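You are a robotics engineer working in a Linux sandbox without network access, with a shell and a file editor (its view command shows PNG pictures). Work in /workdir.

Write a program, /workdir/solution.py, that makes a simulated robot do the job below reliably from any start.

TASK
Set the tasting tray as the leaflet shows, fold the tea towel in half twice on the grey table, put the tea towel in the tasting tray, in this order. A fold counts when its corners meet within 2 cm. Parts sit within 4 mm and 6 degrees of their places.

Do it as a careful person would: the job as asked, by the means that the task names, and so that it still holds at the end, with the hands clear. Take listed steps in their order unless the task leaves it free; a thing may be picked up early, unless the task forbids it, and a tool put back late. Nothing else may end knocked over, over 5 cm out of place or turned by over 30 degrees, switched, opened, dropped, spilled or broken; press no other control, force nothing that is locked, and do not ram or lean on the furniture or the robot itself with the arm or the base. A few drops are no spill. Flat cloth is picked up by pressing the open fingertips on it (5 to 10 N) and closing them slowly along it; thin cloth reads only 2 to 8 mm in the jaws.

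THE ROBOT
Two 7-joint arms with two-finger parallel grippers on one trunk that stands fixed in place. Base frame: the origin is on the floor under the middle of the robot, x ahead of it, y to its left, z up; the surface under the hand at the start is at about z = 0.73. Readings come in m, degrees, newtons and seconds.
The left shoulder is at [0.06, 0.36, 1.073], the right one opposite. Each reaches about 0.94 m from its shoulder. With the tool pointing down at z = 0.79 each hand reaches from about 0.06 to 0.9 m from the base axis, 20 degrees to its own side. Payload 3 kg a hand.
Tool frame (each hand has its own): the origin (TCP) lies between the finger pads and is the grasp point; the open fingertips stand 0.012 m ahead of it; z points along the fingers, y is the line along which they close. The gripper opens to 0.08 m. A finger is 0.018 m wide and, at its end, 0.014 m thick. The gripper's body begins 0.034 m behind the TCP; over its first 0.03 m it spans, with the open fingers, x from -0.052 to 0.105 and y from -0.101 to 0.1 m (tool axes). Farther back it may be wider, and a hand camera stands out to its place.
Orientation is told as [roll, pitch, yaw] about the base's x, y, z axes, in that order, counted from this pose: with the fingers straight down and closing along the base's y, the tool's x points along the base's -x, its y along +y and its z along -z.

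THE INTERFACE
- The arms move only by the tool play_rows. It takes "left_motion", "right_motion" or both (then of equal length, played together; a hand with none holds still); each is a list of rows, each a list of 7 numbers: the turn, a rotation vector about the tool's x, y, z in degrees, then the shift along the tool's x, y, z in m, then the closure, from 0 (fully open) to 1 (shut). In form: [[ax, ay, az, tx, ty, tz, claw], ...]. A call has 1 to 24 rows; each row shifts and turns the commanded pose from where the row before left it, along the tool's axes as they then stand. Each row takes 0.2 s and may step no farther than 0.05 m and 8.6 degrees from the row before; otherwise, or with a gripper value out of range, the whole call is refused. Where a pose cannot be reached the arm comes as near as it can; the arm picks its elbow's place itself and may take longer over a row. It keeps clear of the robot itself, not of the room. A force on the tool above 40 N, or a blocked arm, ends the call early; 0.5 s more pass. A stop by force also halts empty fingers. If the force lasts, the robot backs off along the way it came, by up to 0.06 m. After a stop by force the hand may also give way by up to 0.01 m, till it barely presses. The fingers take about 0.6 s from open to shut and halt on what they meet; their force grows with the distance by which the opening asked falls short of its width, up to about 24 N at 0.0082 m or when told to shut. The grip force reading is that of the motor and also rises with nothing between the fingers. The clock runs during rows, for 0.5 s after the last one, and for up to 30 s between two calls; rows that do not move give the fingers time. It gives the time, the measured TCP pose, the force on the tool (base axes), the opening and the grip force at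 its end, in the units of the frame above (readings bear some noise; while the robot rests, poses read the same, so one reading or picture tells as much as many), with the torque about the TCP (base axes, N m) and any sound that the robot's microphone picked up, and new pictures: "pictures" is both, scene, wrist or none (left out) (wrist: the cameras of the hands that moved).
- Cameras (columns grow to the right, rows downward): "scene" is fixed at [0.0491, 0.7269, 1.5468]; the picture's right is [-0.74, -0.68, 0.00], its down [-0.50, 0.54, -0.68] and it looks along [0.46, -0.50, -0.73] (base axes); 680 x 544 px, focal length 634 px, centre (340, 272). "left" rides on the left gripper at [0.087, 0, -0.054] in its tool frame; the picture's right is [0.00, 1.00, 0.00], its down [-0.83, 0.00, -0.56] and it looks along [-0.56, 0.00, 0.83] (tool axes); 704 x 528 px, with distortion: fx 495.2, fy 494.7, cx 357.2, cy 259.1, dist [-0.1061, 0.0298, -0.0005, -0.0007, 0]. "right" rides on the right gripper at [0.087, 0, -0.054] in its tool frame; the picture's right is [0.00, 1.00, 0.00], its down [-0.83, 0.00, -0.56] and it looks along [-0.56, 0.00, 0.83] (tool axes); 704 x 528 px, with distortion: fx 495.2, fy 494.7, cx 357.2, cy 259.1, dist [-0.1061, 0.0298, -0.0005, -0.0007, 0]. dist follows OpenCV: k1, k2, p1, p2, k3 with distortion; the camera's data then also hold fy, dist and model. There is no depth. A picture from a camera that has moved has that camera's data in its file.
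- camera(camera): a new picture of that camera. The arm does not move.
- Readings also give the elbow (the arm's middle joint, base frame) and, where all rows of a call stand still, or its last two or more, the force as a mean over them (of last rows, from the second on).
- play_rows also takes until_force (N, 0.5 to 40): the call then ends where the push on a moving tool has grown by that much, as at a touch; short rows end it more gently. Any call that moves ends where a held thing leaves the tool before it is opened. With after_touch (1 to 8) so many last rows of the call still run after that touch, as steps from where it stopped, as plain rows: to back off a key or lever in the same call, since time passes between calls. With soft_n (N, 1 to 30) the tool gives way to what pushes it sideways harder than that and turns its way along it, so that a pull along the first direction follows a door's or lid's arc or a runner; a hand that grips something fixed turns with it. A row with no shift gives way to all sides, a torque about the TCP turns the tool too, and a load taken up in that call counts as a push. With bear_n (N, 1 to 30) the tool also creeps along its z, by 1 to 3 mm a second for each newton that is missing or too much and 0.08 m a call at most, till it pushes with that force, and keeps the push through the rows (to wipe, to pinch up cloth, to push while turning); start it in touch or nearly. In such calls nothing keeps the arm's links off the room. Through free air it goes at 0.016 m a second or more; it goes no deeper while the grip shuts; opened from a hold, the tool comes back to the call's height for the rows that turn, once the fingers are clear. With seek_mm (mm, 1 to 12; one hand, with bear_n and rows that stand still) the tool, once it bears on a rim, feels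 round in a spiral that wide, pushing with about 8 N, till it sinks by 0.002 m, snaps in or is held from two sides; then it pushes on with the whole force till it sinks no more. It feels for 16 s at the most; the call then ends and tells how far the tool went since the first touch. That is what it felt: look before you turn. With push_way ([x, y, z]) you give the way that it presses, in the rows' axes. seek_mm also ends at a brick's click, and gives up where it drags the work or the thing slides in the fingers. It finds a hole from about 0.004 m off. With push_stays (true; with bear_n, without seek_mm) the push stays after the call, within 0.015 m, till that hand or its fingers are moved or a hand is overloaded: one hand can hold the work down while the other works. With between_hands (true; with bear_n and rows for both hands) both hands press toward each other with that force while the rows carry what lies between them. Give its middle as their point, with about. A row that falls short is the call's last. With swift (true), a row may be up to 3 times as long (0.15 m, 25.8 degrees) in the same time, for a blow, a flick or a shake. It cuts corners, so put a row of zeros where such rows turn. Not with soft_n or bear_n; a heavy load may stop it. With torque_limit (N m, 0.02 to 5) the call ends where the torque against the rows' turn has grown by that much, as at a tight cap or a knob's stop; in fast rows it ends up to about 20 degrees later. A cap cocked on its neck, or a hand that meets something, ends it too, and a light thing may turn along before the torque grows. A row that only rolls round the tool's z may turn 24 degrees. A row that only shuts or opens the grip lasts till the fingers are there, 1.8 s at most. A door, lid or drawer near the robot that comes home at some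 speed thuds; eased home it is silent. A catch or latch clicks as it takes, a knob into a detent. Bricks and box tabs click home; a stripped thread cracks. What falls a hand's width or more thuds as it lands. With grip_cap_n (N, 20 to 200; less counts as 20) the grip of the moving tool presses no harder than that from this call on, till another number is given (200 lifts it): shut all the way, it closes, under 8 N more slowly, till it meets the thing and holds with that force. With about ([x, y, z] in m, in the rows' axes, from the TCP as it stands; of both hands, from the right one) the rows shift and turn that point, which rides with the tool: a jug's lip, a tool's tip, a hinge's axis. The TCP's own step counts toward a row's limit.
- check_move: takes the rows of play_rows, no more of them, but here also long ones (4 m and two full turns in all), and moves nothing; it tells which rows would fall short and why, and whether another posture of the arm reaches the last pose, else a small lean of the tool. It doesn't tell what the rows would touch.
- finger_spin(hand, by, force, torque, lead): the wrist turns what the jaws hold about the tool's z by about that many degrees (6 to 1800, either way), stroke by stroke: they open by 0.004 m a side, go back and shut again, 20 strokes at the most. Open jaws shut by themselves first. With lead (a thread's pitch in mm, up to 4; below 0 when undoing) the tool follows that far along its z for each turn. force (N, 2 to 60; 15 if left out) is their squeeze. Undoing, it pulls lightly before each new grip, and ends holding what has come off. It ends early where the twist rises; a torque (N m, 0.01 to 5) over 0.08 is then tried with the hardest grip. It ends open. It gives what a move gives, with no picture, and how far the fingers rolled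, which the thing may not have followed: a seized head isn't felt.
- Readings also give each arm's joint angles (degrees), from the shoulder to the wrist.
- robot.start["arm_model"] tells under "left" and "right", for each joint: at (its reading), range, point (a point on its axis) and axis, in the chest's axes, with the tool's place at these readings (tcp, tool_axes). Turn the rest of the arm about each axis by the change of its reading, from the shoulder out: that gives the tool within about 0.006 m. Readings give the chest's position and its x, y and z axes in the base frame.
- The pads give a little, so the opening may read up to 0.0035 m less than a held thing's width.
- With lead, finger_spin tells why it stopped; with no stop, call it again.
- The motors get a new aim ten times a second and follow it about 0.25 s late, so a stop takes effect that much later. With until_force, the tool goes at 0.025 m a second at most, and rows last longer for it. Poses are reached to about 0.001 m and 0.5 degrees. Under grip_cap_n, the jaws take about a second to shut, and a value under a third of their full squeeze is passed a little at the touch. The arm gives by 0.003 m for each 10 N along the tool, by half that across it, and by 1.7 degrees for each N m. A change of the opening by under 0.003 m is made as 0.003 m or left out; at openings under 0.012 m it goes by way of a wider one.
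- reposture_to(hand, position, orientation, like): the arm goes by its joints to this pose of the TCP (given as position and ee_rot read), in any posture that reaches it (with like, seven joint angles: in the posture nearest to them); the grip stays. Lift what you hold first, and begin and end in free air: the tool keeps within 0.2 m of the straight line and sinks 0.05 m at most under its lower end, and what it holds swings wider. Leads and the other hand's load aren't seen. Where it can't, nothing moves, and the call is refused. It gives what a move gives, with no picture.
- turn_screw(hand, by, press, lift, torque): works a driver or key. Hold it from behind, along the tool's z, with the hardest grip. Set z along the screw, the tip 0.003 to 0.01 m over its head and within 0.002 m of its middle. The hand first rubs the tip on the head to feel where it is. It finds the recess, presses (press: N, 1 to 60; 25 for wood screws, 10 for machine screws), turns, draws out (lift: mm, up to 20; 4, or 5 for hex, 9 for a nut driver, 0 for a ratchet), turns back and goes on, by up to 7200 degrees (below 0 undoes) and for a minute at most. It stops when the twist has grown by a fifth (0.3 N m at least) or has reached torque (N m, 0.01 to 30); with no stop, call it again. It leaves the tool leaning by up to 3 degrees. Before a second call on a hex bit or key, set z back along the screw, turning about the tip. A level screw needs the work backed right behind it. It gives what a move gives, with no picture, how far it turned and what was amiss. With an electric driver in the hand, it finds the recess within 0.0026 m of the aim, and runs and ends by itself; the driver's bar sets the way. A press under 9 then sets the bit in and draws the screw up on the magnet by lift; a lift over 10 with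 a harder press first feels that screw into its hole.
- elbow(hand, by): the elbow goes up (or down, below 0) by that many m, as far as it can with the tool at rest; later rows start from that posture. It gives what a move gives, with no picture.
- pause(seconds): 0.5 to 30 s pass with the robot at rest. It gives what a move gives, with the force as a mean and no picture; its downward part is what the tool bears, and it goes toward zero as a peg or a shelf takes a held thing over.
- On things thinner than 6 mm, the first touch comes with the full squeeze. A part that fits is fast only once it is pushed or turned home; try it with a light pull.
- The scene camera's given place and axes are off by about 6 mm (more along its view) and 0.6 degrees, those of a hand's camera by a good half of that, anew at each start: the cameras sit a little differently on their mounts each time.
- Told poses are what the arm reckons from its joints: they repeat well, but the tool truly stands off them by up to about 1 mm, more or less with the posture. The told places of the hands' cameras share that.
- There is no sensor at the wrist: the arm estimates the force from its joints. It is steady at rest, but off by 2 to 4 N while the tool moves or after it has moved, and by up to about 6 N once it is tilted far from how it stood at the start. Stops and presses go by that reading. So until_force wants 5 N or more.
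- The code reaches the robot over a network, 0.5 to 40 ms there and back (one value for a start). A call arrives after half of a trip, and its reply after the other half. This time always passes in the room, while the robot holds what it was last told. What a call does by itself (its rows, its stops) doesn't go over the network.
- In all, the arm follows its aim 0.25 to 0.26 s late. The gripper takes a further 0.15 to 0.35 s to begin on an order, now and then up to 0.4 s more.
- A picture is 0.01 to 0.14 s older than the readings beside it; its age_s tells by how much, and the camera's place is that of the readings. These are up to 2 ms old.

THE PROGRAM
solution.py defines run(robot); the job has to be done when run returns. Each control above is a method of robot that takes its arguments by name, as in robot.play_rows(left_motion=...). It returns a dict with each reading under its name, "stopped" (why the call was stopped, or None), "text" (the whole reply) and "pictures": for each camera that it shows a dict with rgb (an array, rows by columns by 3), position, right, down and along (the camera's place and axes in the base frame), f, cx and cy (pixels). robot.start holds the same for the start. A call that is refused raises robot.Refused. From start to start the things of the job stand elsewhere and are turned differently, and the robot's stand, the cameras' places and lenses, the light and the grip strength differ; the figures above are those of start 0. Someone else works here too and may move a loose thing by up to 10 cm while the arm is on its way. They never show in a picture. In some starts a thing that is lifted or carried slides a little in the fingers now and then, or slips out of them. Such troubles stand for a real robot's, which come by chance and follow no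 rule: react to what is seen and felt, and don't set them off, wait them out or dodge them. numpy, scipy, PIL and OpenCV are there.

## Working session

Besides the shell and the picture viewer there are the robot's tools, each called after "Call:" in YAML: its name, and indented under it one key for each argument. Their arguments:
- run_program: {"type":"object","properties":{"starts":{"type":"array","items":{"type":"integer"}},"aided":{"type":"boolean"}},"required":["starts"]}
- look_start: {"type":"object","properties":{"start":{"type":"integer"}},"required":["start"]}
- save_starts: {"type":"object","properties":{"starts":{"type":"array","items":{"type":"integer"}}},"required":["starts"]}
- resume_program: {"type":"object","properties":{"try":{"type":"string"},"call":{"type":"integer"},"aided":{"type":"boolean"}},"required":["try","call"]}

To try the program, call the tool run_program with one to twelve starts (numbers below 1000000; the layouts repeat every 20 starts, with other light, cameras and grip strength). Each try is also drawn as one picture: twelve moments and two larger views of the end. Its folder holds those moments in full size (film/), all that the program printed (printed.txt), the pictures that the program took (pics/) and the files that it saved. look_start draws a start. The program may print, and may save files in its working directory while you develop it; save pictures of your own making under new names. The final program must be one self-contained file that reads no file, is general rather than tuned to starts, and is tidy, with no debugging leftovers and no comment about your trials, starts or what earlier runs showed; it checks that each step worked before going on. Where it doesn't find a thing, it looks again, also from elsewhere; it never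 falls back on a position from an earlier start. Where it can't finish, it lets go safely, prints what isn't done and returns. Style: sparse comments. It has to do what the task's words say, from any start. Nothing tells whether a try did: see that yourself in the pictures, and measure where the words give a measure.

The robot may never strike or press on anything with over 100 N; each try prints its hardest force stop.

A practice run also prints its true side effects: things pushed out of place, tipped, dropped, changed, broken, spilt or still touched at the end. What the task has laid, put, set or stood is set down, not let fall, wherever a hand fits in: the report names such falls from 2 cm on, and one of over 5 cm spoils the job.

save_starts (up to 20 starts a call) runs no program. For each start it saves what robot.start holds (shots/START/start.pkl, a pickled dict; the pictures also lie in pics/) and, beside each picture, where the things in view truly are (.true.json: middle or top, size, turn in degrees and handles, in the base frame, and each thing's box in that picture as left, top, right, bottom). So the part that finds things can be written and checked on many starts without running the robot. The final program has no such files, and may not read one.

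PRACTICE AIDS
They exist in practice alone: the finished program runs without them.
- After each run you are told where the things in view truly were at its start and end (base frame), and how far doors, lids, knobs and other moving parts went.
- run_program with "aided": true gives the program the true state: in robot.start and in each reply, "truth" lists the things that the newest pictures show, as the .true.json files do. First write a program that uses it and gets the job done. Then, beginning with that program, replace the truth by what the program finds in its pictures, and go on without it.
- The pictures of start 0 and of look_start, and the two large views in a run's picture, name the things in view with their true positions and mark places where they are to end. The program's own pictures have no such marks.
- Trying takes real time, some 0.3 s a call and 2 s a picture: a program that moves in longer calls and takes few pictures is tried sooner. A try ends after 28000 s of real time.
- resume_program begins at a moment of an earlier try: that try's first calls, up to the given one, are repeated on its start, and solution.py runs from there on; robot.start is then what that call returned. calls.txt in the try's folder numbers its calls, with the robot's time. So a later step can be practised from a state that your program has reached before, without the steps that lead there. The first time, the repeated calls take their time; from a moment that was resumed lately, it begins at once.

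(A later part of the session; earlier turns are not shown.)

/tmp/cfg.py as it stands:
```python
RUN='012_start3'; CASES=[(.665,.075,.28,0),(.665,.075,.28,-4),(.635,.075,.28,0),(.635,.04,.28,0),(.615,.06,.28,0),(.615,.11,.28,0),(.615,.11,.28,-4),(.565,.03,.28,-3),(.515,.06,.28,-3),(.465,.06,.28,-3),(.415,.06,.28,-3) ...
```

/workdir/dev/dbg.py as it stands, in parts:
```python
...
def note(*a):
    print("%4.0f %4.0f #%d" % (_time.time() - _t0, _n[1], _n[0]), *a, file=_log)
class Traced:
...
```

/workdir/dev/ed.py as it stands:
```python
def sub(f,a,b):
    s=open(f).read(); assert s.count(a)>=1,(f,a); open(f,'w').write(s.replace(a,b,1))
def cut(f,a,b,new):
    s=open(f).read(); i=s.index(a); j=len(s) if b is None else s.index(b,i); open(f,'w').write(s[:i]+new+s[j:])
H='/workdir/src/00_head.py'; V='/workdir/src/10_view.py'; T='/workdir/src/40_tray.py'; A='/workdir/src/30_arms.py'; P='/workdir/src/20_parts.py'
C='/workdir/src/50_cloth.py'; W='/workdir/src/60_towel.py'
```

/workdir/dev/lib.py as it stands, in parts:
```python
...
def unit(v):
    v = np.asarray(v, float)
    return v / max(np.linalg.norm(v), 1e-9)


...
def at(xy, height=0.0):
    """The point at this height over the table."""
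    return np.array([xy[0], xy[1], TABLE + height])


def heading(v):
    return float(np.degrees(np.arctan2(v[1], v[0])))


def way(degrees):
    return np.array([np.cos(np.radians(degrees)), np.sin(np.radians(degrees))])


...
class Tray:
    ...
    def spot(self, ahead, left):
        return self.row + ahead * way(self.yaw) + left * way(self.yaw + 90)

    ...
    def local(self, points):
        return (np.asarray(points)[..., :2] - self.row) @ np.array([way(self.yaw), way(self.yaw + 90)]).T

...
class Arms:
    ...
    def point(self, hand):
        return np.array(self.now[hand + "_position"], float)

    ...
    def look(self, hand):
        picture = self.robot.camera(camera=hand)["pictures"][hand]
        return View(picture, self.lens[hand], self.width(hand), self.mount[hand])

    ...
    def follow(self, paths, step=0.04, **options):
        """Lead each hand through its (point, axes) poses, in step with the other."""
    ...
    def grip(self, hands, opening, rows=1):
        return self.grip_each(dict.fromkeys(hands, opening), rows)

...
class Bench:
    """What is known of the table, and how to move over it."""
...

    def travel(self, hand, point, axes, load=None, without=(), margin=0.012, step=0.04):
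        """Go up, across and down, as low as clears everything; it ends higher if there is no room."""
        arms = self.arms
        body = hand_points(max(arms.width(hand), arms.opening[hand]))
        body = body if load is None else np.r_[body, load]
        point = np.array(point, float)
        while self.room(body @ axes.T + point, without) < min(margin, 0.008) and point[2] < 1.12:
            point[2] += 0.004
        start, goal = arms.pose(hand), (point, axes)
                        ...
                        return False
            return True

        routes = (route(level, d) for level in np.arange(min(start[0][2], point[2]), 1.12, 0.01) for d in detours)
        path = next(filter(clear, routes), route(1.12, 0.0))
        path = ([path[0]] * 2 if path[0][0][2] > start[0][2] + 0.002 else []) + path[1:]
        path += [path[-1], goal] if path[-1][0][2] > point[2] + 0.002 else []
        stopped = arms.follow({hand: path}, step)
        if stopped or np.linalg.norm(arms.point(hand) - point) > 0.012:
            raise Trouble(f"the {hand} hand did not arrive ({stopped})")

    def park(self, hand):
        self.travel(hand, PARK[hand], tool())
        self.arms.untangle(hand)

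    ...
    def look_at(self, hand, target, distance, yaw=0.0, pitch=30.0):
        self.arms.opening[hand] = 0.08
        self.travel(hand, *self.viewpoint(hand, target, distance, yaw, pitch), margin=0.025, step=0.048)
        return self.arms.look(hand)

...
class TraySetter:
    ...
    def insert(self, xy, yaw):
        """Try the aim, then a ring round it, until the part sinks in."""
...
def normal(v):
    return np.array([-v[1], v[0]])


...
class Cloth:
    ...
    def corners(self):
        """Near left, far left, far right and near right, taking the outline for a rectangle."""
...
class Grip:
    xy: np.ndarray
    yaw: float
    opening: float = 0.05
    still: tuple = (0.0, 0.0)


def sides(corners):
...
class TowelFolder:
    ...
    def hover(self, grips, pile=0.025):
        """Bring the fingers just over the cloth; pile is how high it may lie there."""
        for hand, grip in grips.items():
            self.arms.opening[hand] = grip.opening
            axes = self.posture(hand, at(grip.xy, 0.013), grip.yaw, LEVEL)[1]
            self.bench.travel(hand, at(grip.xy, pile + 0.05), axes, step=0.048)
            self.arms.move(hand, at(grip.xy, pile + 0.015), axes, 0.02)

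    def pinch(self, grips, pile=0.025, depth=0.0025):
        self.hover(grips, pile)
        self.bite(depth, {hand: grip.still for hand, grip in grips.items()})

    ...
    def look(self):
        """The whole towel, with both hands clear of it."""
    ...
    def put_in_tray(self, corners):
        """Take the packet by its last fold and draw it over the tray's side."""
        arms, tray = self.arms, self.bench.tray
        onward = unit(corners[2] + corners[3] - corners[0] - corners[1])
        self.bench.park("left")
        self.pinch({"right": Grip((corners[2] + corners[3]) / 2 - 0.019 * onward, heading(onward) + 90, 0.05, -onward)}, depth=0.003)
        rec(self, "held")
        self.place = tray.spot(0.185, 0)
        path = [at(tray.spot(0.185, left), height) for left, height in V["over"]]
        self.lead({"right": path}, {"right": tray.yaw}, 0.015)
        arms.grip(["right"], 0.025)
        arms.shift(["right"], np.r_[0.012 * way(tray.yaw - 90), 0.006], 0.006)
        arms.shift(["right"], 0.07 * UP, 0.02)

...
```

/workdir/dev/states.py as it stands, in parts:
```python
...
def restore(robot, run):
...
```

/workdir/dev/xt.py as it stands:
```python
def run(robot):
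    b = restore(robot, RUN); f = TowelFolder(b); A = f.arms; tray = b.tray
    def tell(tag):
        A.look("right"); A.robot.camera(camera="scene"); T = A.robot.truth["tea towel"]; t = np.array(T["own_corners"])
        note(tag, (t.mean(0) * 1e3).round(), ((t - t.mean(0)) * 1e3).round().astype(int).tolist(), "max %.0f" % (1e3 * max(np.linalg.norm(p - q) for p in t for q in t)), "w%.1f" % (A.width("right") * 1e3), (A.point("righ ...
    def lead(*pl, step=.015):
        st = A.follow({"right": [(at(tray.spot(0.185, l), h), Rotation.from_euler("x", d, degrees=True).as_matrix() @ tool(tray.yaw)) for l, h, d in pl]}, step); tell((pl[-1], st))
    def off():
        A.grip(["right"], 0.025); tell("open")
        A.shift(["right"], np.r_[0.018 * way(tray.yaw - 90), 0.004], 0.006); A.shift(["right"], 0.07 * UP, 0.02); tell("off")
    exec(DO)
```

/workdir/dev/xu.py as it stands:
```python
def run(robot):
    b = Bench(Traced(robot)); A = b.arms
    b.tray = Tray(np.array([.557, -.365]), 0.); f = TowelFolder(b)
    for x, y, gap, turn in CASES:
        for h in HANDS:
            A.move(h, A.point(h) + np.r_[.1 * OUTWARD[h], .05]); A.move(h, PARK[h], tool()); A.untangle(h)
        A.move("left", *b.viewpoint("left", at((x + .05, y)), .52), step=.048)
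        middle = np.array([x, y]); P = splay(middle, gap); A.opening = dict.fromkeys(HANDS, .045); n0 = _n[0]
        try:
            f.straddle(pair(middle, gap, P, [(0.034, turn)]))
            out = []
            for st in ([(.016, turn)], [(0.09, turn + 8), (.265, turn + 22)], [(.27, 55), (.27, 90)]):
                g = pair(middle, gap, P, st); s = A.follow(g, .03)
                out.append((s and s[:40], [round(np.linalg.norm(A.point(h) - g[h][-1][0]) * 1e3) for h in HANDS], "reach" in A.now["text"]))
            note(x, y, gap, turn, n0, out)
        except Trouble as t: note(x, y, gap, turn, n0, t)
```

```bash
cd /workdir; cat dev/mkstates.py; python3 dev/mkstates.py; grep -o "'[0-9]*_start[0-9]*'" dev/states.py | tr '\n' ' '; python3 - <<'E'
import sys; sys.path.insert(0,'dev')
from ed import *
sub('dev/xu.py','''    b = Bench(Traced(robot)); A = b.arms
    b.tray = Tray(np.array([.557, -.365]), 0.); f = TowelFolder(b)
''','''    b = restore(robot, "101_start16"); A = b.arms; f = TowelFolder(b)
''')
sub('dev/xu.py','[(.016, turn)]','[(.02, turn)]')
E
./rx dev/xu.py "CASES=[(.665,.075,.28,0),(.665,.075,.28,-4),(.635,.075,.28,0),(.635,.04,.28,0),(.615,.06,.28,0),(.615,.11,.28,0),(.615,.11,.28,-4),(.565,.03,.28,-3),(.515,.06,.28,-3),(.465,.06,.28,-3),(.415,.06,.28,-3),(.605,.08,.2,-3),(.555,.12,.2,-3),(.355,.07,.2,-3)]"
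```

```text
import pickle,glob,sys,re
out={}
for f in sorted(glob.glob('/workdir/runs/01[12]_start*/state.pkl')):
    row,yaw,near,leaf,mount,n=pickle.load(open(f,'rb'))
    run=f.split('/')[3]
    out[run]=(row.tolist(),float(yaw),tuple(map(float,near)),tuple(map(float,leaf)),{h:m.tolist() for h,m in mount.items()})
    print(run,n,row.round(3),round(near[0],3),round(leaf[0],3))
open('/workdir/dev/states.py','w').write('STATES = '+repr(out)+'''
def restore(robot, run):
    robot = Traced(robot)
    if not all(h in (robot.start.get("pictures") or {}) for h in HANDS):
        robot.start = dict(robot.start, pictures={h: robot.camera(camera=h)["pictures"][h] for h in HANDS})
    bench = Bench(robot)
    _pickle.dump(bench.arms.lens, open("lens.pkl", "wb"))
    row, yaw, bench.near_edge, bench.leaflet, mount = STATES[run]
    bench.tray, bench.seated = Tray(np.array(row), yaw), list(LEAFLET_ORDER)
    for h in HANDS:
        bench.arms.mount[h][:] = mount[h]
        note("mount", h, np.round(bench.arms.mount[h] * 1e3, 1))
    return bench
def towel(bench, shot=True):
    if shot: bench.arms.robot.camera(camera="scene")
    t = bench.arms.robot.truth["tea towel"]
    c = np.array(t["own_corners"])
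    note("  TOWEL", c.round(3).tolist(), t["lies_open"], {k: v for k, v in t.items() if k not in ("name", "own_corners", "lies_open", "corners", "box", "centre")})
    return c
''')
011_start0 208 [ 0.51  -0.263] 0.416 0.822
011_start15 199 [ 0.508 -0.415] 0.414 0.817
011_start17 197 [ 0.51  -0.465] 0.416 0.806
011_start2 197 [ 0.458 -0.413] 0.365 0.769
011_start7 191 [ 0.408 -0.312] 0.316 0.73
012_start1 194 [ 0.408 -0.416] 0.312 0.726
012_start10 206 [ 0.458 -0.366] 0.364 0.778
012_start13 192 [ 0.458 -0.464] 0.365 0.779
012_start14 190 [ 0.457 -0.467] 0.365 0.787
012_start3 194 [ 0.458 -0.313] 0.366 0.776
012_start8 217 [ 0.46  -0.314] 0.366 0.781
'011_start0' '011_start15' '011_start17' '011_start2' '011_start7' '012_start1' '012_start10' '012_start13' '012_start14' '012_start3' '012_start8' 
```

```bash
cd /workdir; sed -i "s#glob.glob('/workdir/runs/01\[12\]_start\*/state.pkl')#glob.glob('/workdir/runs/*_start*/state.pkl')#; s/^    print(run,n.*$//" dev/mkstates.py; sed -i 's/^    row,yaw,near,leaf,mount,n=pickle.load(open(f,.rb.))/&\n    if near is None or leaf is None: continue/' dev/mkstates.py; python3 dev/mkstates.py; sed -i 's/^        note("mount", h.*$//' dev/mkstates.py; python3 dev/mkstates.py; grep -c 101_start16 dev/states.py; cp /tmp/cfg.py /tmp/c2.py; ./mk dev/dbg.py dev/states.py dev/xu.py /tmp/c2.py
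```

```text
1
```

Call:
resume_program:
  try: "101_start16"
  call: 391
  aided: true

```text
start 16: the program ran to its end; ended at 970 s after 155 calls; force stops 0; side effects: none; picture: runs/103_start16/film.png
truly, at the start (base frame, m): tasting cup middle [0.611, -0.022, 0.763], turned -112.0 degrees; infuser basket middle [0.639, -0.155, 0.757], turned 88.0 degrees; cup lid middle [0.737, -0.21, 0.743], turned 174.0 degrees; sand timer middle [0.731, -0.034, 0.772], turned 45.0 degrees; leaf caddy middle [0.529, -0.06, 0.753], turned -123.0 degrees; caddy lid middle [0.523, -0.197, 0.742], turned 136.0 degrees; tea towel middle [0.662, 0.213, 0.751], its own corners [[0.523, 0.188, 0.748], [0.612, 0.166, 0.731], [0.805, 0.265, 0.731], [0.673, 0.159, 0.755]], 22% lying open; grey table top [0.78, -0.035, 0.73], turned -90.0 degrees; tasting tray top [0.743, -0.365, 0.736], turned -90.0 degrees; tasting tray middle [0.695, -0.365, 0.744], turned -90.0 degrees
truly, at the end (base frame, m): tasting cup middle [0.557, -0.299, 0.769], turned -112.0 degrees; infuser basket middle [0.557, -0.3, 0.787], turned 88.0 degrees; cup lid middle [0.557, -0.3, 0.821], turned -126.0 degrees; sand timer middle [0.559, -0.373, 0.778], turned -35.0 degrees; leaf caddy middle [0.559, -0.438, 0.759], turned -172.0 degrees; caddy lid middle [0.559, -0.438, 0.787], turned -123.0 degrees; tea towel middle [0.668, 0.071, 0.731], its own corners [[0.521, -0.153, 0.731], [0.817, -0.148, 0.731], [0.812, 0.296, 0.731], [0.523, 0.292, 0.731]], 99% lying open; grey table top [0.78, -0.035, 0.73], turned -90.0 degrees; tasting tray top [0.743, -0.365, 0.736], turned -90.0 degrees
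```

```bash
cd /workdir; cut -c1-200 runs/103_start16/log.txt;  grep -o "^#[0-9]*\|[a-z]* hand out of reach.*\|stopped in.*" runs/103_start16/trace.txt | grep -B1 -v "^#" | grep -v "^--" | paste - - | sed 's/approached as far as the arm can: //' | cut -c1-150
```

```text
 576  614 #11 0.665 0.075 0.28 0 7 the hands did not reach the fold
 589  640 #20 0.665 0.075 0.28 -4 16 the hands did not reach the fold
 605  671 #32 0.635 0.075 0.28 0 26 [(None, [1, 0], False), (None, [2, 1], False), (None, [2, 0], False)]
 618  696 #43 0.635 0.04 0.28 0 37 [(None, [1, 1], False), (None, [2, 1], False), (None, [1, 1], False)]
 631  724 #54 0.615 0.06 0.28 0 48 [(None, [1, 1], False), (None, [1, 2], False), (None, [1, 1], False)]
 644  750 #65 0.615 0.11 0.28 0 59 [(None, [1, 1], False), (None, [0, 0], False), (None, [2, 0], False)]
 661  780 #77 0.615 0.11 0.28 -4 71 [(None, [1, 1], False), (None, [2, 1], False), (None, [1, 1], False)]
 675  806 #88 0.565 0.03 0.28 -3 82 [(None, [1, 1], False), (None, [1, 1], False), (None, [0, 1], False)]
 690  834 #99 0.515 0.06 0.28 -3 93 [(None, [1, 1], False), (None, [1, 1], False), (None, [1, 1], False)]
 704  860 #110 0.465 0.06 0.28 -3 104 [(None, [1, 0], False), (None, [2, 2], False), (None, [0, 1], False)]
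 716  887 #121 0.415 0.06 0.28 -3 115 [(None, [1, 1], False), (None, [2, 1], False), (None, [1, 1], False)]
 728  912 #132 0.605 0.08 0.2 -3 126 [(None, [1, 0], False), (None, [1, 1], False), (None, [1, 1], False)]
 742  943 #144 0.555 0.12 0.2 -3 138 [(None, [1, 1], False), (None, [1, 1], False), (None, [1, 0], False)]
 755  970 #155 0.355 0.07 0.2 -3 149 [(None, [1, 0], False), (None, [1, 1], False), (None, [1, 0], False)]
#9	left hand out of reach, row 18 (row 18: the arm would meet the other arm; short by 0.007 m and 0.0 degrees)
#10	left hand out of reach, row 1 (row 1: the arm would meet the other arm; short by 0.004 m and 0.0 degrees)
#11	left hand out of reach, row 1 (row 1: the arm would meet the other arm; short by 0.016 m and 0.0 degrees)
#18	left hand out of reach, row 18 (row 18: the arm would meet the other arm; short by 0.017 m and 0.0 degrees)
#19	left hand out of reach, row 2 (row 2: the arm would meet the other arm; short by 0.014 m and 0.0 degrees)
#20	left hand out of reach, row 1 (row 1: the arm would meet the other arm; short by 0.009 m and 0.0 degrees)
#22	left hand out of reach, row 4 (row 4: joint 3, 7 at its end (1 is at the shoulder); short by 0.008 m and 3.0 degrees)
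```

```bash
cd /workdir
cat dev/top.py | head -30; cat > dev/ph1.py <<'E'
import sys, json, glob, numpy as np
for d in sorted(glob.glob('/workdir/runs/%s_start*' % sys.argv[1])):
    print(d.split('/')[-1]); out = []
    for l in open(d + '/data.txt'):
        r = json.loads(l); T = np.array(r['T']) if r.get('T') else None
        if r['tag'] == 'tail':
            k = np.linalg.norm(T[:, :2] - r['tail'], axis=1)
            out.append('#%d tail c%d %d L%d a%d' % (r['n'], k.argmin(), k.min() * 1e3, r['length'] * 1e3, r['angle']))
        elif r['tag'] == 'hang':
            k = np.linalg.norm(T - r['left'][:3], axis=1)
            out.append('#%d hang c%d %d low c%d %d w%.1f' % (r['n'], k.argmin(), k.min() * 1e3, T[:, 2].argmin(), (r['left'][2] - T[:, 2].min()) * 1e3, r['left'][6] * 1e3))
        elif r['tag'] == 'diagonal':
            ks = [np.linalg.norm(T - r[h][:3], axis=1) for h in ('left', 'right')]
            out.append('#%d DIAG %d ' % (r['n'], r['gap'] * 1e3) + ' '.join('c%d %d' % (k.argmin(), k.min() * 1e3) for k in ks))
            print('  ', ' | '.join(out)); out = []
    if out: print('  ', ' | '.join(out))
E
python3 dev/ph1.py 101
```

```text
import sys; sys.path.insert(0,'/workdir/dev')
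from t6 import *
import json
# top.py half scale cols run@n,n : rectified hand picture at or before call n, with true corners
half,scale,cols=float(sys.argv[1]),float(sys.argv[2]),int(sys.argv[3]); out=[];names=[]
for a in sys.argv[4:]:
    run,ks=a.split('@'); S,log=load(run); D={r['n']:r for r in map(json.loads,open(f'/workdir/runs/{run}/data.txt'))}
    for k in map(int,ks.split(',')):
        T=np.array(D[k]['T']); v=S[max(c for c in S if c<=k and S[c].hand in HANDS)].view()
        cl=Cloth(v,Grid.around(T.mean(0)[:2],.42,.001),tray_of(run))
        g=Grid.around(cl.middle,half,.001/scale); rgb,ok=v.chart(g,.003); im=np.ascontiguousarray((rgb*ok[...,None]).astype(np.uint8)[...,::-1])
        for i,p in enumerate(T):
            q=tuple(int(round(x)) for x in g.index(p[:2])[::-1]); cv2.circle(im,q,2,(0,0,255),-1); cv2.putText(im,str(i),(q[0]+4,q[1]+4+3*i),0,.4,(0,255,255))
        out.append(im); names.append(f'{run}@{k}')
mont(out,'/workdir/view/a.png',cols,1,names)
101_start0
   #196 hang c0 71 low c2 375 w3.4 | #203 tail c2 2 L367 a108 | #214 hang c2 22 low c0 476 w3.0 | #219 tail c0 3 L433 a69 | #230 DIAG 519 c2 20 c0 19
   #249 hang c2 63 low c0 435 w2.7 | #256 tail c0 6 L445 a45 | #267 hang c0 13 low c2 487 w3.3 | #290 hang c0 36 low c2 430 w4.0 | #297 tail c2 1 L432 a99 | #307 hang c2 19 low c0 487 w3.3 | #312 tail c0 3 L389 a93 | #318 tail c0 1 L388 a93 | #328 hang c0 14 low c2 492 w8.5 | #333 tail c3 59 L404 a120 | #344 DIAG 486 c0 23 c2 52
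101_start1
   #197 hang c1 65 low c2 330 w5.1 | #204 tail c2 0 L370 a51 | #215 hang c2 19 low c0 489 w2.5
101_start10
   #198 hang c1 38 low c2 375 w4.9 | #205 tail c2 3 L389 a75 | #216 hang c2 16 low c0 491 w2.8 | #221 tail c0 1 L417 a93 | #232 DIAG 485 c2 16 c0 17
   #357 hang c3 163 low c1 250 w3.2 | #364 tail c0 2 L254 a96 | #375 hang c0 12 low c2 489 w2.8 | #380 tail c2 3 L428 a93 | #391 DIAG 495 c0 12 c2 19
101_start11
   #262 hang c1 43 low c2 351 w7.5 | #269 tail c2 27 L325 a90 | #280 hang c2 20 low c0 357 w4.4 | #285 tail c0 3 L414 a75 | #296 DIAG 474 c2 20 c0 24
   #313 hang c2 63 low c0 398 w5.1 | #320 tail c0 1 L397 a57 | #331 hang c0 15 low c2 484 w3.4 | #352 hang c2 50 low c1 322 w3.7 | #359 tail c0 1 L346 a69 | #370 hang c0 16 low c2 505 w2.4 | #375 tail c2 3 L416 a81 | #402 hang c0 69 low c2 245 w3.7 | #409 tail c2 6 L438 a75 | #419 hang c2 6 low c1 362 w2.7 | #440 hang c0 61 low c3 283 w3.6 | #447 tail c2 5 L420 a90 | #458 hang c2 10 low c1 363 w2.4
101_start16
   #211 hang c1 43 low c2 348 w5.1 | #218 tail c2 3 L368 a105 | #229 hang c2 32 low c0 494 w2.6 | #234 tail c0 0 L436 a93 | #245 DIAG 490 c2 30 c0 16
   #262 hang c0 59 low c2 438 w3.5 | #269 tail c2 6 L384 a60 | #280 hang c2 15 low c0 514 w1.9 | #285 tail c0 10 L461 a39 | #296 DIAG 528 c2 15 c0 19
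101_start9
   #193 hang c0 64 low c2 388 w4.2 | #200 tail c2 4 L310 a93 | #211 hang c2 29 low c0 503 w2.2 | #216 tail c0 1 L418 a93 | #227 DIAG 499 c2 27 c0 19
   #325 hang c1 54 low c3 447 w2.0 | #332 tail c3 2 L402 a93 | #342 hang c3 12 low c1 498 w2.8 | #347 tail c0 102 L418 a93 | #358 DIAG 438 c3 12 c0 76
```

```bash
cd /workdir; python3 dev/top.py .3 .55 4 101_start0@219,238,351,381 101_start10@221,239,269,299 101_start16@234,252,303,333 101_start11@285,302 101_start9@233,263
```

```text
(no output)
```

View /workdir/view/a.png

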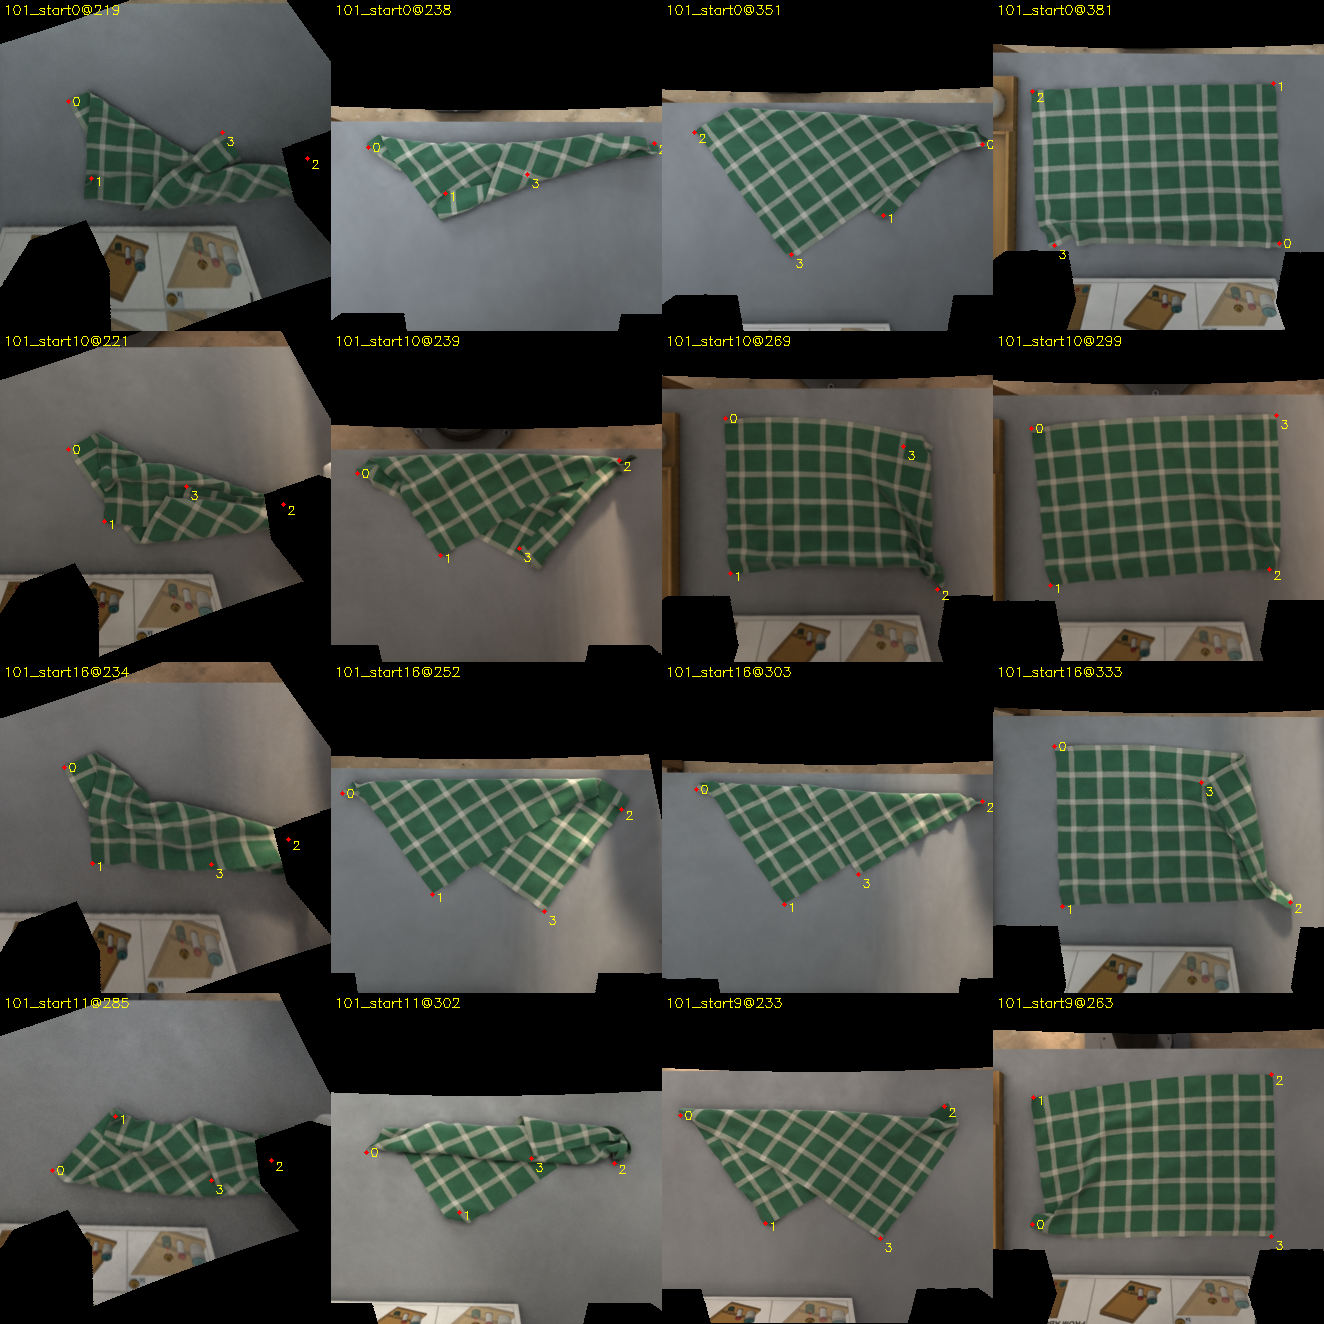

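```bash
cd /workdir
python3 - <<'E'
import sys; sys.path.insert(0,'dev')
from ed import *
sub('dev/xt.py','''    def lead(*pl, step=.015):
        st = A.follow({"right": [(at(tray.spot(0.185, l), h),''','''    ahead = [0.185]
    def take(off, inside=.019, opening=.05):
        f.folds = 2; f.place = tray.spot(.175, .22); c = f.look().corners(); tell("before")
        onward = unit(c[2] + c[3] - c[0] - c[1]); b.park("left"); ahead[0] = .185 + off
        f.pinch({"right": Grip((c[2] + c[3]) / 2 - inside * onward + off * unit(c[2] - c[3]), heading(onward) + 90, opening, -onward)}, depth=0.003)
    def end():
        f.place = tray.spot(.185, 0); c = f.look().corners(); note((np.array([tray.local(p) for p in c]) * 1e3).round().tolist())
    def lead(*pl, step=.015):
        st = A.follow({"right": [(at(tray.spot(ahead[0], l), h),''')
sub('dev/xt.py','np.r_[0.018 * way(tray.yaw - 90), 0.004]','np.r_[0.012 * way(tray.yaw - 90), 0.006]')
sub('dev/xt.py','; tell("open")','')
sub(A,"def travel(self, hand, point, axes, load=None, without=(), margin=0.012, step=0.04):","def travel(self, hand, point, axes, load=None, without=(), margin=0.012, step=0.04, slack=0.012):")
sub(A,"np.linalg.norm(arms.point(hand) - point) > 0.012:","np.linalg.norm(arms.point(hand) - point) > slack:")
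sub(A,"margin=0.025, step=0.048)","margin=0.025, step=0.048, slack=0.07)")
E
./rx dev/xt.py "RUN='012_start13'; DO='take(-.05); lead((.16,.072,0),(.10,.072,0)); lead((.05,.05,0)); lead((0,.035,0),(-.05,.028,0)); off(); end()'"
```

```text
(no output)
```

Call:
resume_program:
  try: "096_start13"
  call: 346
  aided: true

```text
start 13: the program ran to its end; ended at 568 s after 32 calls; force stops 0; side effects: none; picture: runs/104_start13/film.png
truly, at the start (base frame, m): tasting cup middle [0.458, -0.245, 0.763], turned -105.0 degrees; infuser basket middle [0.634, -0.314, 0.757], turned -176.0 degrees; cup lid middle [0.48, -0.127, 0.743], turned 46.0 degrees; sand timer middle [0.566, -0.193, 0.772], turned -79.0 degrees; leaf caddy middle [0.663, -0.226, 0.753], turned -167.0 degrees; caddy lid middle [0.694, -0.091, 0.742], turned 133.0 degrees; tea towel middle [0.547, 0.088, 0.75], its own corners [[0.422, 0.097, 0.731], [0.505, 0.045, 0.731], [0.7, 0.125, 0.731], [0.571, 0.022, 0.735]], 19% lying open; grey table top [0.68, -0.135, 0.73], turned -90.0 degrees; tasting tray top [0.643, -0.465, 0.736], turned -90.0 degrees; tasting tray middle [0.595, -0.465, 0.744], turned -90.0 degrees
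truly, at the end (base frame, m): tasting cup middle [0.458, -0.399, 0.769], turned -105.0 degrees; infuser basket middle [0.458, -0.399, 0.787], turned -175.0 degrees; cup lid middle [0.458, -0.4, 0.821], turned 46.0 degrees; sand timer middle [0.458, -0.474, 0.778], turned -159.0 degrees; leaf caddy middle [0.457, -0.537, 0.759], turned 142.0 degrees; caddy lid middle [0.457, -0.537, 0.787], turned -158.0 degrees; tea towel middle [0.612, -0.46, 0.745], its own corners [[0.515, -0.411, 0.744], [0.52, -0.405, 0.738], [0.516, -0.406, 0.74], [0.521, -0.399, 0.744]], 21% lying open; grey table top [0.68, -0.135, 0.73], turned -90.0 degrees; tasting tray top [0.643, -0.465, 0.736], turned -90.0 degrees
```

```bash
cd /workdir; ./s4 5 3 .6 104
```

```text
104
#6 before [ 528. -169.  736.] [[-3, -1, 3], [0, -4, -4], [-2, -2, -2], [4, 8, 2]] max 14 w79.9 [ 420. -419. 1101.]
#11    press [(15.7, 8)]
#14   pinched [0.0037]
#17 ((0.1, 0.072, 0), None) [ 513. -288.  735.] [[-2, -2, 3], [1, -6, -4], [-2, -3, -2], [2, 9, 2]] max 16 w3.7 [ 594. -364.  802.]
#20 ((0.05, 0.05, 0), None) [ 514. -320.  736.] [[-2, -2, 9], [1, -6, -5], [-1, -4, -5], [4, 11, 1]] max 17 w3.7 [ 594. -415.  780.]
#23 ((-0.05, 0.028, 0), None) [ 519. -405.  742.] [[-3, -6, 2], [1, 0, -4], [-2, -1, -2], [3, 6, 2]] max 13 w3.7 [ 593. -515.  758.]
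#28 off [ 518. -405.  742.] [[-3, -6, 2], [2, 0, -4], [-2, -1, -2], [3, 6, 2]] max 13 w24.8 [ 593. -527.  834.]
#32 [[55.0, 66.0], [225.0, 109.0], [272.0, -28.0], [70.0, -92.0]]
```

View /workdir/view/a.png

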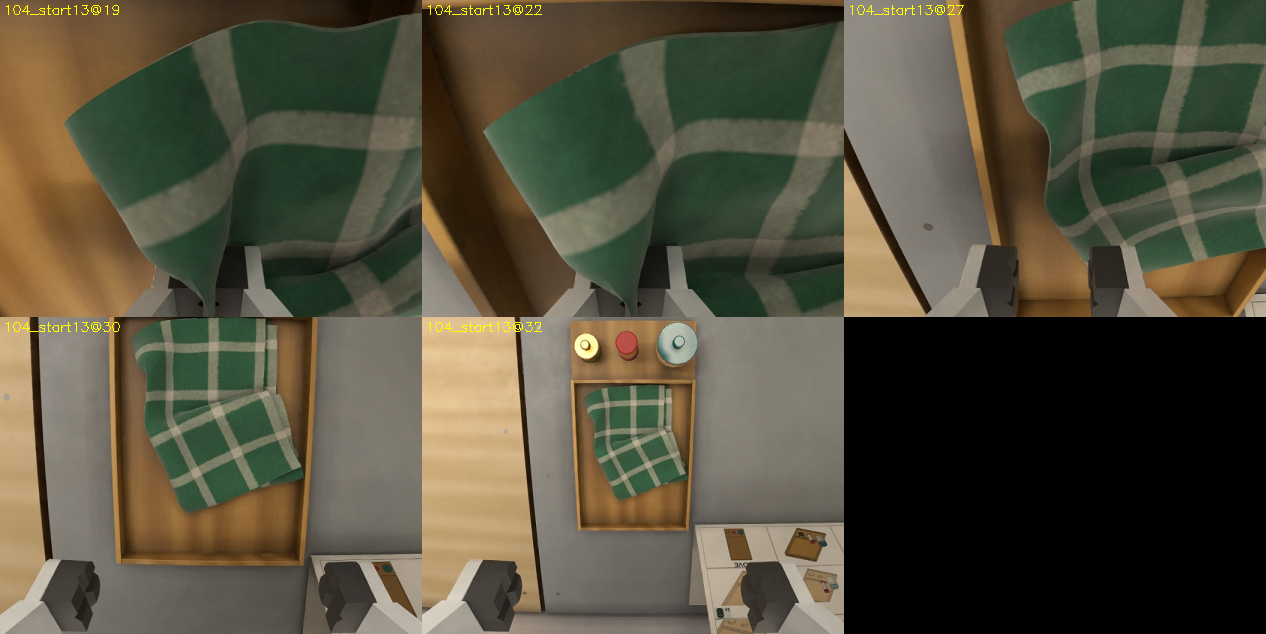

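```bash
cd /workdir; ./rx dev/xt.py "RUN='012_start13'; DO='take(-.02); lead((.16,.06,0),(.10,.062,0)); lead((.05,.045,0)); lead((0,.03,0),(-.05,.026,0)); off(); end()'"
```

```text
(no output)
```

Call:
resume_program:
  try: "096_start13"
  call: 346
  aided: true

```text
start 13: the program ran to its end; ended at 566 s after 32 calls; force stops 0; side effects: none; picture: runs/105_start13/film.png
truly, at the start (base frame, m): tasting cup middle [0.458, -0.245, 0.763], turned -105.0 degrees; infuser basket middle [0.634, -0.314, 0.757], turned -176.0 degrees; cup lid middle [0.48, -0.127, 0.743], turned 46.0 degrees; sand timer middle [0.566, -0.193, 0.772], turned -79.0 degrees; leaf caddy middle [0.663, -0.226, 0.753], turned -167.0 degrees; caddy lid middle [0.694, -0.091, 0.742], turned 133.0 degrees; tea towel middle [0.547, 0.088, 0.75], its own corners [[0.422, 0.097, 0.731], [0.505, 0.045, 0.731], [0.7, 0.125, 0.731], [0.571, 0.022, 0.735]], 19% lying open; grey table top [0.68, -0.135, 0.73], turned -90.0 degrees; tasting tray top [0.643, -0.465, 0.736], turned -90.0 degrees; tasting tray middle [0.595, -0.465, 0.744], turned -90.0 degrees
truly, at the end (base frame, m): tasting cup middle [0.458, -0.399, 0.769], turned -105.0 degrees; infuser basket middle [0.458, -0.399, 0.787], turned -175.0 degrees; cup lid middle [0.458, -0.4, 0.821], turned 46.0 degrees; sand timer middle [0.458, -0.474, 0.778], turned -159.0 degrees; leaf caddy middle [0.457, -0.537, 0.759], turned 142.0 degrees; caddy lid middle [0.457, -0.537, 0.787], turned -158.0 degrees; tea towel middle [0.627, -0.465, 0.741], its own corners [[0.52, -0.407, 0.745], [0.521, -0.391, 0.741], [0.52, -0.401, 0.74], [0.524, -0.396, 0.745]], 25% lying open; grey table top [0.68,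 -0.135, 0.73], turned -90.0 degrees; tasting tray top [0.643, -0.465, 0.736], turned -90.0 degrees
```

```bash
cd /workdir; ./rx dev/xt.py "RUN='012_start13'; DO='take(-.02); lead((.16,.066,0),(.10,.066,0)); lead((.06,.045,0),(.04,.028,0)); off(); f.slide(\"right\", tray.spot(.175,.03), tray.yaw+90, [(tray.spot(.18,-.05), tray.yaw+90)]); tell(1); end()'"
```

```text
(no output)
```

Call:
resume_program:
  try: "096_start13"
  call: 346
  aided: true

```text
start 13: the program ran to its end; ended at 577 s after 37 calls; force stops 0; side effects: none; picture: runs/106_start13/film.png
truly, at the start (base frame, m): tasting cup middle [0.458, -0.245, 0.763], turned -105.0 degrees; infuser basket middle [0.634, -0.314, 0.757], turned -176.0 degrees; cup lid middle [0.48, -0.127, 0.743], turned 46.0 degrees; sand timer middle [0.566, -0.193, 0.772], turned -79.0 degrees; leaf caddy middle [0.663, -0.226, 0.753], turned -167.0 degrees; caddy lid middle [0.694, -0.091, 0.742], turned 133.0 degrees; tea towel middle [0.547, 0.088, 0.75], its own corners [[0.422, 0.097, 0.731], [0.505, 0.045, 0.731], [0.7, 0.125, 0.731], [0.571, 0.022, 0.735]], 19% lying open; grey table top [0.68, -0.135, 0.73], turned -90.0 degrees; tasting tray top [0.643, -0.465, 0.736], turned -90.0 degrees; tasting tray middle [0.595, -0.465, 0.744], turned -90.0 degrees
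truly, at the end (base frame, m): tasting cup middle [0.458, -0.399, 0.769], turned -105.0 degrees; infuser basket middle [0.458, -0.399, 0.787], turned -175.0 degrees; cup lid middle [0.458, -0.4, 0.821], turned 46.0 degrees; sand timer middle [0.458, -0.474, 0.778], turned -159.0 degrees; leaf caddy middle [0.457, -0.537, 0.759], turned 142.0 degrees; caddy lid middle [0.457, -0.537, 0.787], turned -158.0 degrees; tea towel middle [0.635, -0.45, 0.74], its own corners [[0.521, -0.4, 0.745], [0.534, -0.377, 0.74], [0.529, -0.379, 0.74], [0.53, -0.379, 0.747]], 26% lying open; grey table top [0.68, -0.135, 0.73], turned -90.0 degrees; tasting tray top [0.643, -0.465, 0.736], turned -90.0 degrees
```

```bash
cd /workdir; ./s4 4 4 .5 105 106
```

```text
105
#6 before [ 528. -169.  736.] [[-3, -1, 3], [0, -4, -4], [-2, -2, -2], [4, 8, 2]] max 14 w79.9 [ 420. -420. 1101.]
#11    press [(15.6, 8)]
#14   pinched [0.0037]
#17 ((0.1, 0.062, 0), None) [ 522. -268.  736.] [[0, -2, 3], [0, -3, -4], [-2, -2, -3], [4, 8, 2]] max 13 w3.7 [ 624. -365.  792.]
#20 ((0.05, 0.045, 0), None) [ 522. -309.  735.] [[0, -5, 5], [-1, 4, -4], [-1, -3, -2], [4, 5, 0]] max 13 w3.7 [ 624. -414.  775.]
#23 ((-0.05, 0.026, 0), None) [ 522. -399.  743.] [[-1, -8, 2], [0, 7, -2], [-1, -2, -3], [4, 3, 2]] max 16 w3.7 [ 623. -515.  756.]
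#28 off [ 521. -399.  743.] [[-1, -8, 2], [0, 8, -2], [-1, -2, -3], [3, 3, 2]] max 17 w24.8 [ 622. -527.  831.]
#32 [[60.0, 75.0], [281.0, 79.0], [289.0, -71.0], [65.0, -77.0]]
106
#6 before [ 528. -169.  736.] [[-3, -1, 3], [0, -4, -4], [-2, -2, -2], [4, 8, 2]] max 14 w79.9 [ 420. -420. 1101.]
#11    press [(15.6, 6)]
#14   pinched [0.0041]
#17 ((0.1, 0.066, 0), None) [ 525. -272.  736.] [[-2, -2, 4], [1, -5, -4], [-3, -3, -3], [3, 9, 2]] max 14 w4.1 [ 625. -365.  796.]
#20 ((0.04, 0.028, 0), None) [ 523. -327.  740.] [[-5, -2, 14], [4, -3, -9], [0, -3, -8], [1, 8, 2]] max 25 w4.1 [ 623. -426.  758.]
#25 off [ 522. -326.  738.] [[-6, -3, 11], [4, -3, -7], [0, -2, -7], [1, 9, 2]] max 21 w24.8 [ 624. -437.  834.]
#29    press [(22.7, 6)]
#30    slid [-3.1  4.6  4.5]
#33 1 [ 528. -384.  743.] [[-7, -16, 2], [6, 7, -3], [1, 5, -3], [2, 5, 4]] max 27 w79.9 [ 638. -515.  822.]
#37 [[57.0, 88.0], [291.0, 86.0], [289.0, -60.0], [77.0, -64.0]]
```

View /workdir/view/a.png

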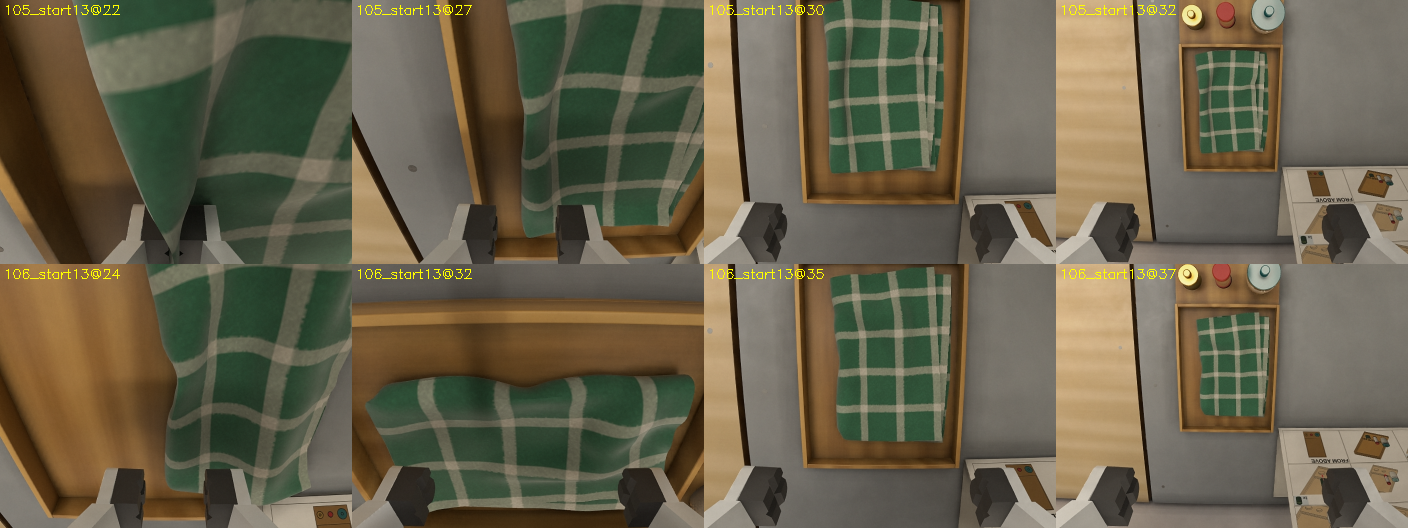

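```bash
cd /workdir; python3 - <<'E'
import sys; sys.path.insert(0,'dev')
from ed import *
sub(W,"    still: tuple = (0.0, 0.0)\n","    still: tuple = (0.0, 0.0)\n    dip: float = 0.0   # degrees by which the moving finger stands lower\n")
sub(W,"            self.bench.travel(hand, at(grip.xy, pile + 0.05), axes, step=0.048)\n","            axes = Rotation.from_rotvec(np.r_[normal(grip.still), 0] * -grip.dip, degrees=True).as_matrix() @ axes\n            self.bench.travel(hand, at(grip.xy, pile + 0.05), axes, step=0.048)\n")
sub('dev/xt.py',"def take(off, inside=.019, opening=.05):","def take(off, inside=.019, opening=.05, dip=0, depth=.003):")
sub('dev/xt.py',"opening, -onward)}, depth=0.003)","opening, -onward, dip)}, depth=depth); tell('held')")
E
./rx dev/xt.py "RUN='012_start13'; DO='take(-.015,dip=3); lead((.16,.06,0),(.10,.062,0)); lead((.05,.045,0)); lead((0,.03,0),(-.05,.026,0)); off(); end()'"
```

```text
(no output)
```

Call:
resume_program:
  try: "096_start13"
  call: 346
  aided: true

```text
start 13: the program ran to its end; ended at 567 s after 34 calls; force stops 0; side effects: none; picture: runs/107_start13/film.png
truly, at the start (base frame, m): tasting cup middle [0.458, -0.245, 0.763], turned -105.0 degrees; infuser basket middle [0.634, -0.314, 0.757], turned -176.0 degrees; cup lid middle [0.48, -0.127, 0.743], turned 46.0 degrees; sand timer middle [0.566, -0.193, 0.772], turned -79.0 degrees; leaf caddy middle [0.663, -0.226, 0.753], turned -167.0 degrees; caddy lid middle [0.694, -0.091, 0.742], turned 133.0 degrees; tea towel middle [0.547, 0.088, 0.75], its own corners [[0.422, 0.097, 0.731], [0.505, 0.045, 0.731], [0.7, 0.125, 0.731], [0.571, 0.022, 0.735]], 19% lying open; grey table top [0.68, -0.135, 0.73], turned -90.0 degrees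; tasting tray top [0.643, -0.465, 0.736], turned -90.0 degrees; tasting tray middle [0.595, -0.465, 0.744], turned -90.0 degrees
truly, at the end (base frame, m): tasting cup middle [0.458, -0.399, 0.769], turned -105.0 degrees; infuser basket middle [0.458, -0.399, 0.787], turned -175.0 degrees; cup lid middle [0.458, -0.4, 0.821], turned 46.0 degrees; sand timer middle [0.458, -0.474, 0.778], turned -159.0 degrees; leaf caddy middle [0.457, -0.537, 0.759], turned 142.0 degrees; caddy lid middle [0.457, -0.537, 0.787], turned -158.0 degrees; tea towel middle [0.629, -0.469, 0.741], its own corners [[0.521, -0.406, 0.746], [0.53, -0.394, 0.739], [0.526, -0.396, 0.739], [0.528, -0.394, 0.747]], 25% lying open; grey table top [0.68, -0.135, 0.73], turned -90.0 degrees; tasting tray top [0.643, -0.465, 0.736], turned -90.0 degrees
```

```bash
cd /workdir; ./s4 7 4 .45 107
```

```text
107
#6 before [ 528. -169.  736.] [[-3, -1, 3], [0, -4, -4], [-2, -2, -2], [4, 8, 2]] max 14 w79.9 [ 420. -420. 1101.]
#11    press [(15.1, 10)]
#14   pinched [0.0037]
#16 held [ 525. -168.  736.] [[0, -2, 3], [0, -4, -4], [-3, -2, -2], [3, 8, 3]] max 14 w3.7 [ 635. -274.  763.]
#19 ((0.1, 0.062, 0), None) [ 521. -268.  736.] [[0, -3, 4], [0, -4, -4], [-3, -2, -2], [4, 8, 2]] max 13 w3.7 [ 629. -365.  792.]
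#22 ((0.05, 0.045, 0), None) [ 526. -310.  734.] [[-2, -6, 4], [2, -1, -3], [-1, 0, -2], [2, 6, 2]] max 13 w3.7 [ 629. -415.  775.]
#25 ((-0.05, 0.026, 0), None) [ 527. -398.  742.] [[-5, -8, 4], [3, 4, -3], [-1, 2, -3], [2, 4, 4]] max 16 w3.7 [ 628. -515.  757.]
#30 off [ 526. -398.  743.] [[-5, -8, 3], [4, 4, -4], [0, 2, -4], [2, 4, 4]] max 17 w24.4 [ 627. -528.  832.]
#34 [[61.0, 74.0], [285.0, 75.0], [284.0, -81.0], [64.0, -80.0]]
```

View /workdir/view/a.png

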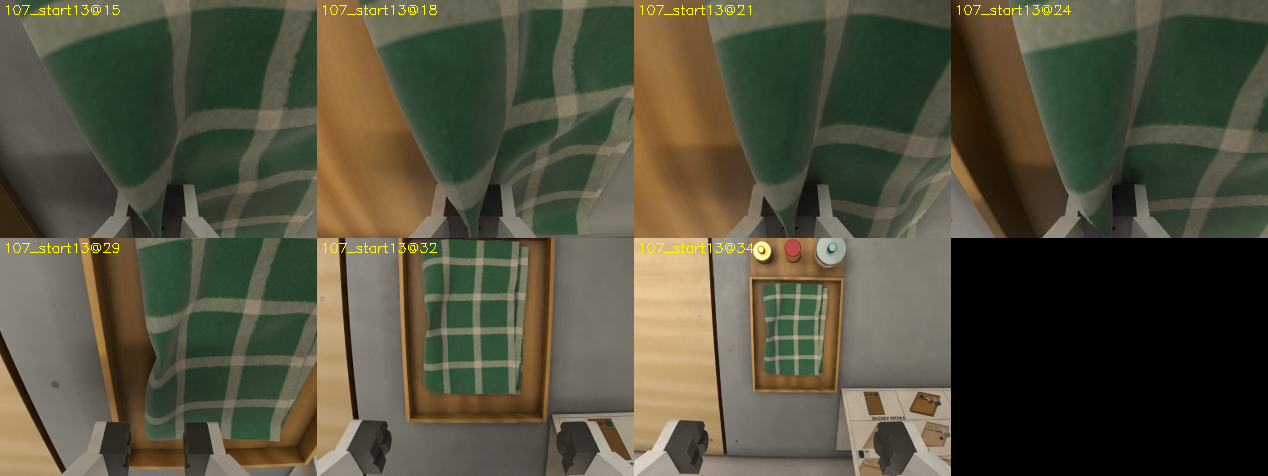

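```bash
cd /workdir; ./rx dev/xt.py "RUN='012_start13'; DO='take(-.032,dip=3,opening=.04,inside=.014); lead((.15,.05,0),(.11,.056,0)); lead((.06,.042,0)); lead((0,.03,0),(-.055,.026,0)); off(); end()'"
```

```text
(no output)
```

Call:
resume_program:
  try: "096_start13"
  call: 346
  aided: true

```text
start 13: the program ran to its end; ended at 566 s after 34 calls; force stops 0; side effects: none; picture: runs/108_start13/film.png
truly, at the start (base frame, m): tasting cup middle [0.458, -0.245, 0.763], turned -105.0 degrees; infuser basket middle [0.634, -0.314, 0.757], turned -176.0 degrees; cup lid middle [0.48, -0.127, 0.743], turned 46.0 degrees; sand timer middle [0.566, -0.193, 0.772], turned -79.0 degrees; leaf caddy middle [0.663, -0.226, 0.753], turned -167.0 degrees; caddy lid middle [0.694, -0.091, 0.742], turned 133.0 degrees; tea towel middle [0.547, 0.088, 0.75], its own corners [[0.422, 0.097, 0.731], [0.505, 0.045, 0.731], [0.7, 0.125, 0.731], [0.571, 0.022, 0.735]], 19% lying open; grey table top [0.68, -0.135, 0.73], turned -90.0 degrees; tasting tray top [0.643, -0.465, 0.736], turned -90.0 degrees; tasting tray middle [0.595, -0.465, 0.744], turned -90.0 degrees
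truly, at the end (base frame, m): tasting cup middle [0.458, -0.399, 0.769], turned -105.0 degrees; infuser basket middle [0.458, -0.399, 0.787], turned -175.0 degrees; cup lid middle [0.458, -0.4, 0.821], turned 46.0 degrees; sand timer middle [0.458, -0.474, 0.778], turned -159.0 degrees; leaf caddy middle [0.457, -0.537, 0.759], turned 142.0 degrees; caddy lid middle [0.457, -0.537, 0.787], turned -158.0 degrees; tea towel middle [0.63, -0.448, 0.746], its own corners [[0.535, -0.391, 0.742], [0.572, -0.367, 0.751], [0.563, -0.367, 0.758], [0.561, -0.367, 0.762]], 22% lying open; grey table top [0.68, -0.135, 0.73], turned -90.0 degrees; tasting tray top [0.643, -0.465, 0.736], turned -90.0 degrees
```

```bash
cd /workdir; ./rx dev/xt.py "RUN='101_start1'; DO='take(-.032,dip=3,opening=.04,inside=.014); lead((.15,.05,0),(.11,.056,0)); lead((.06,.042,0)); lead((0,.03,0),(-.055,.026,0)); off(); end()'"
```

```text
(no output)
```

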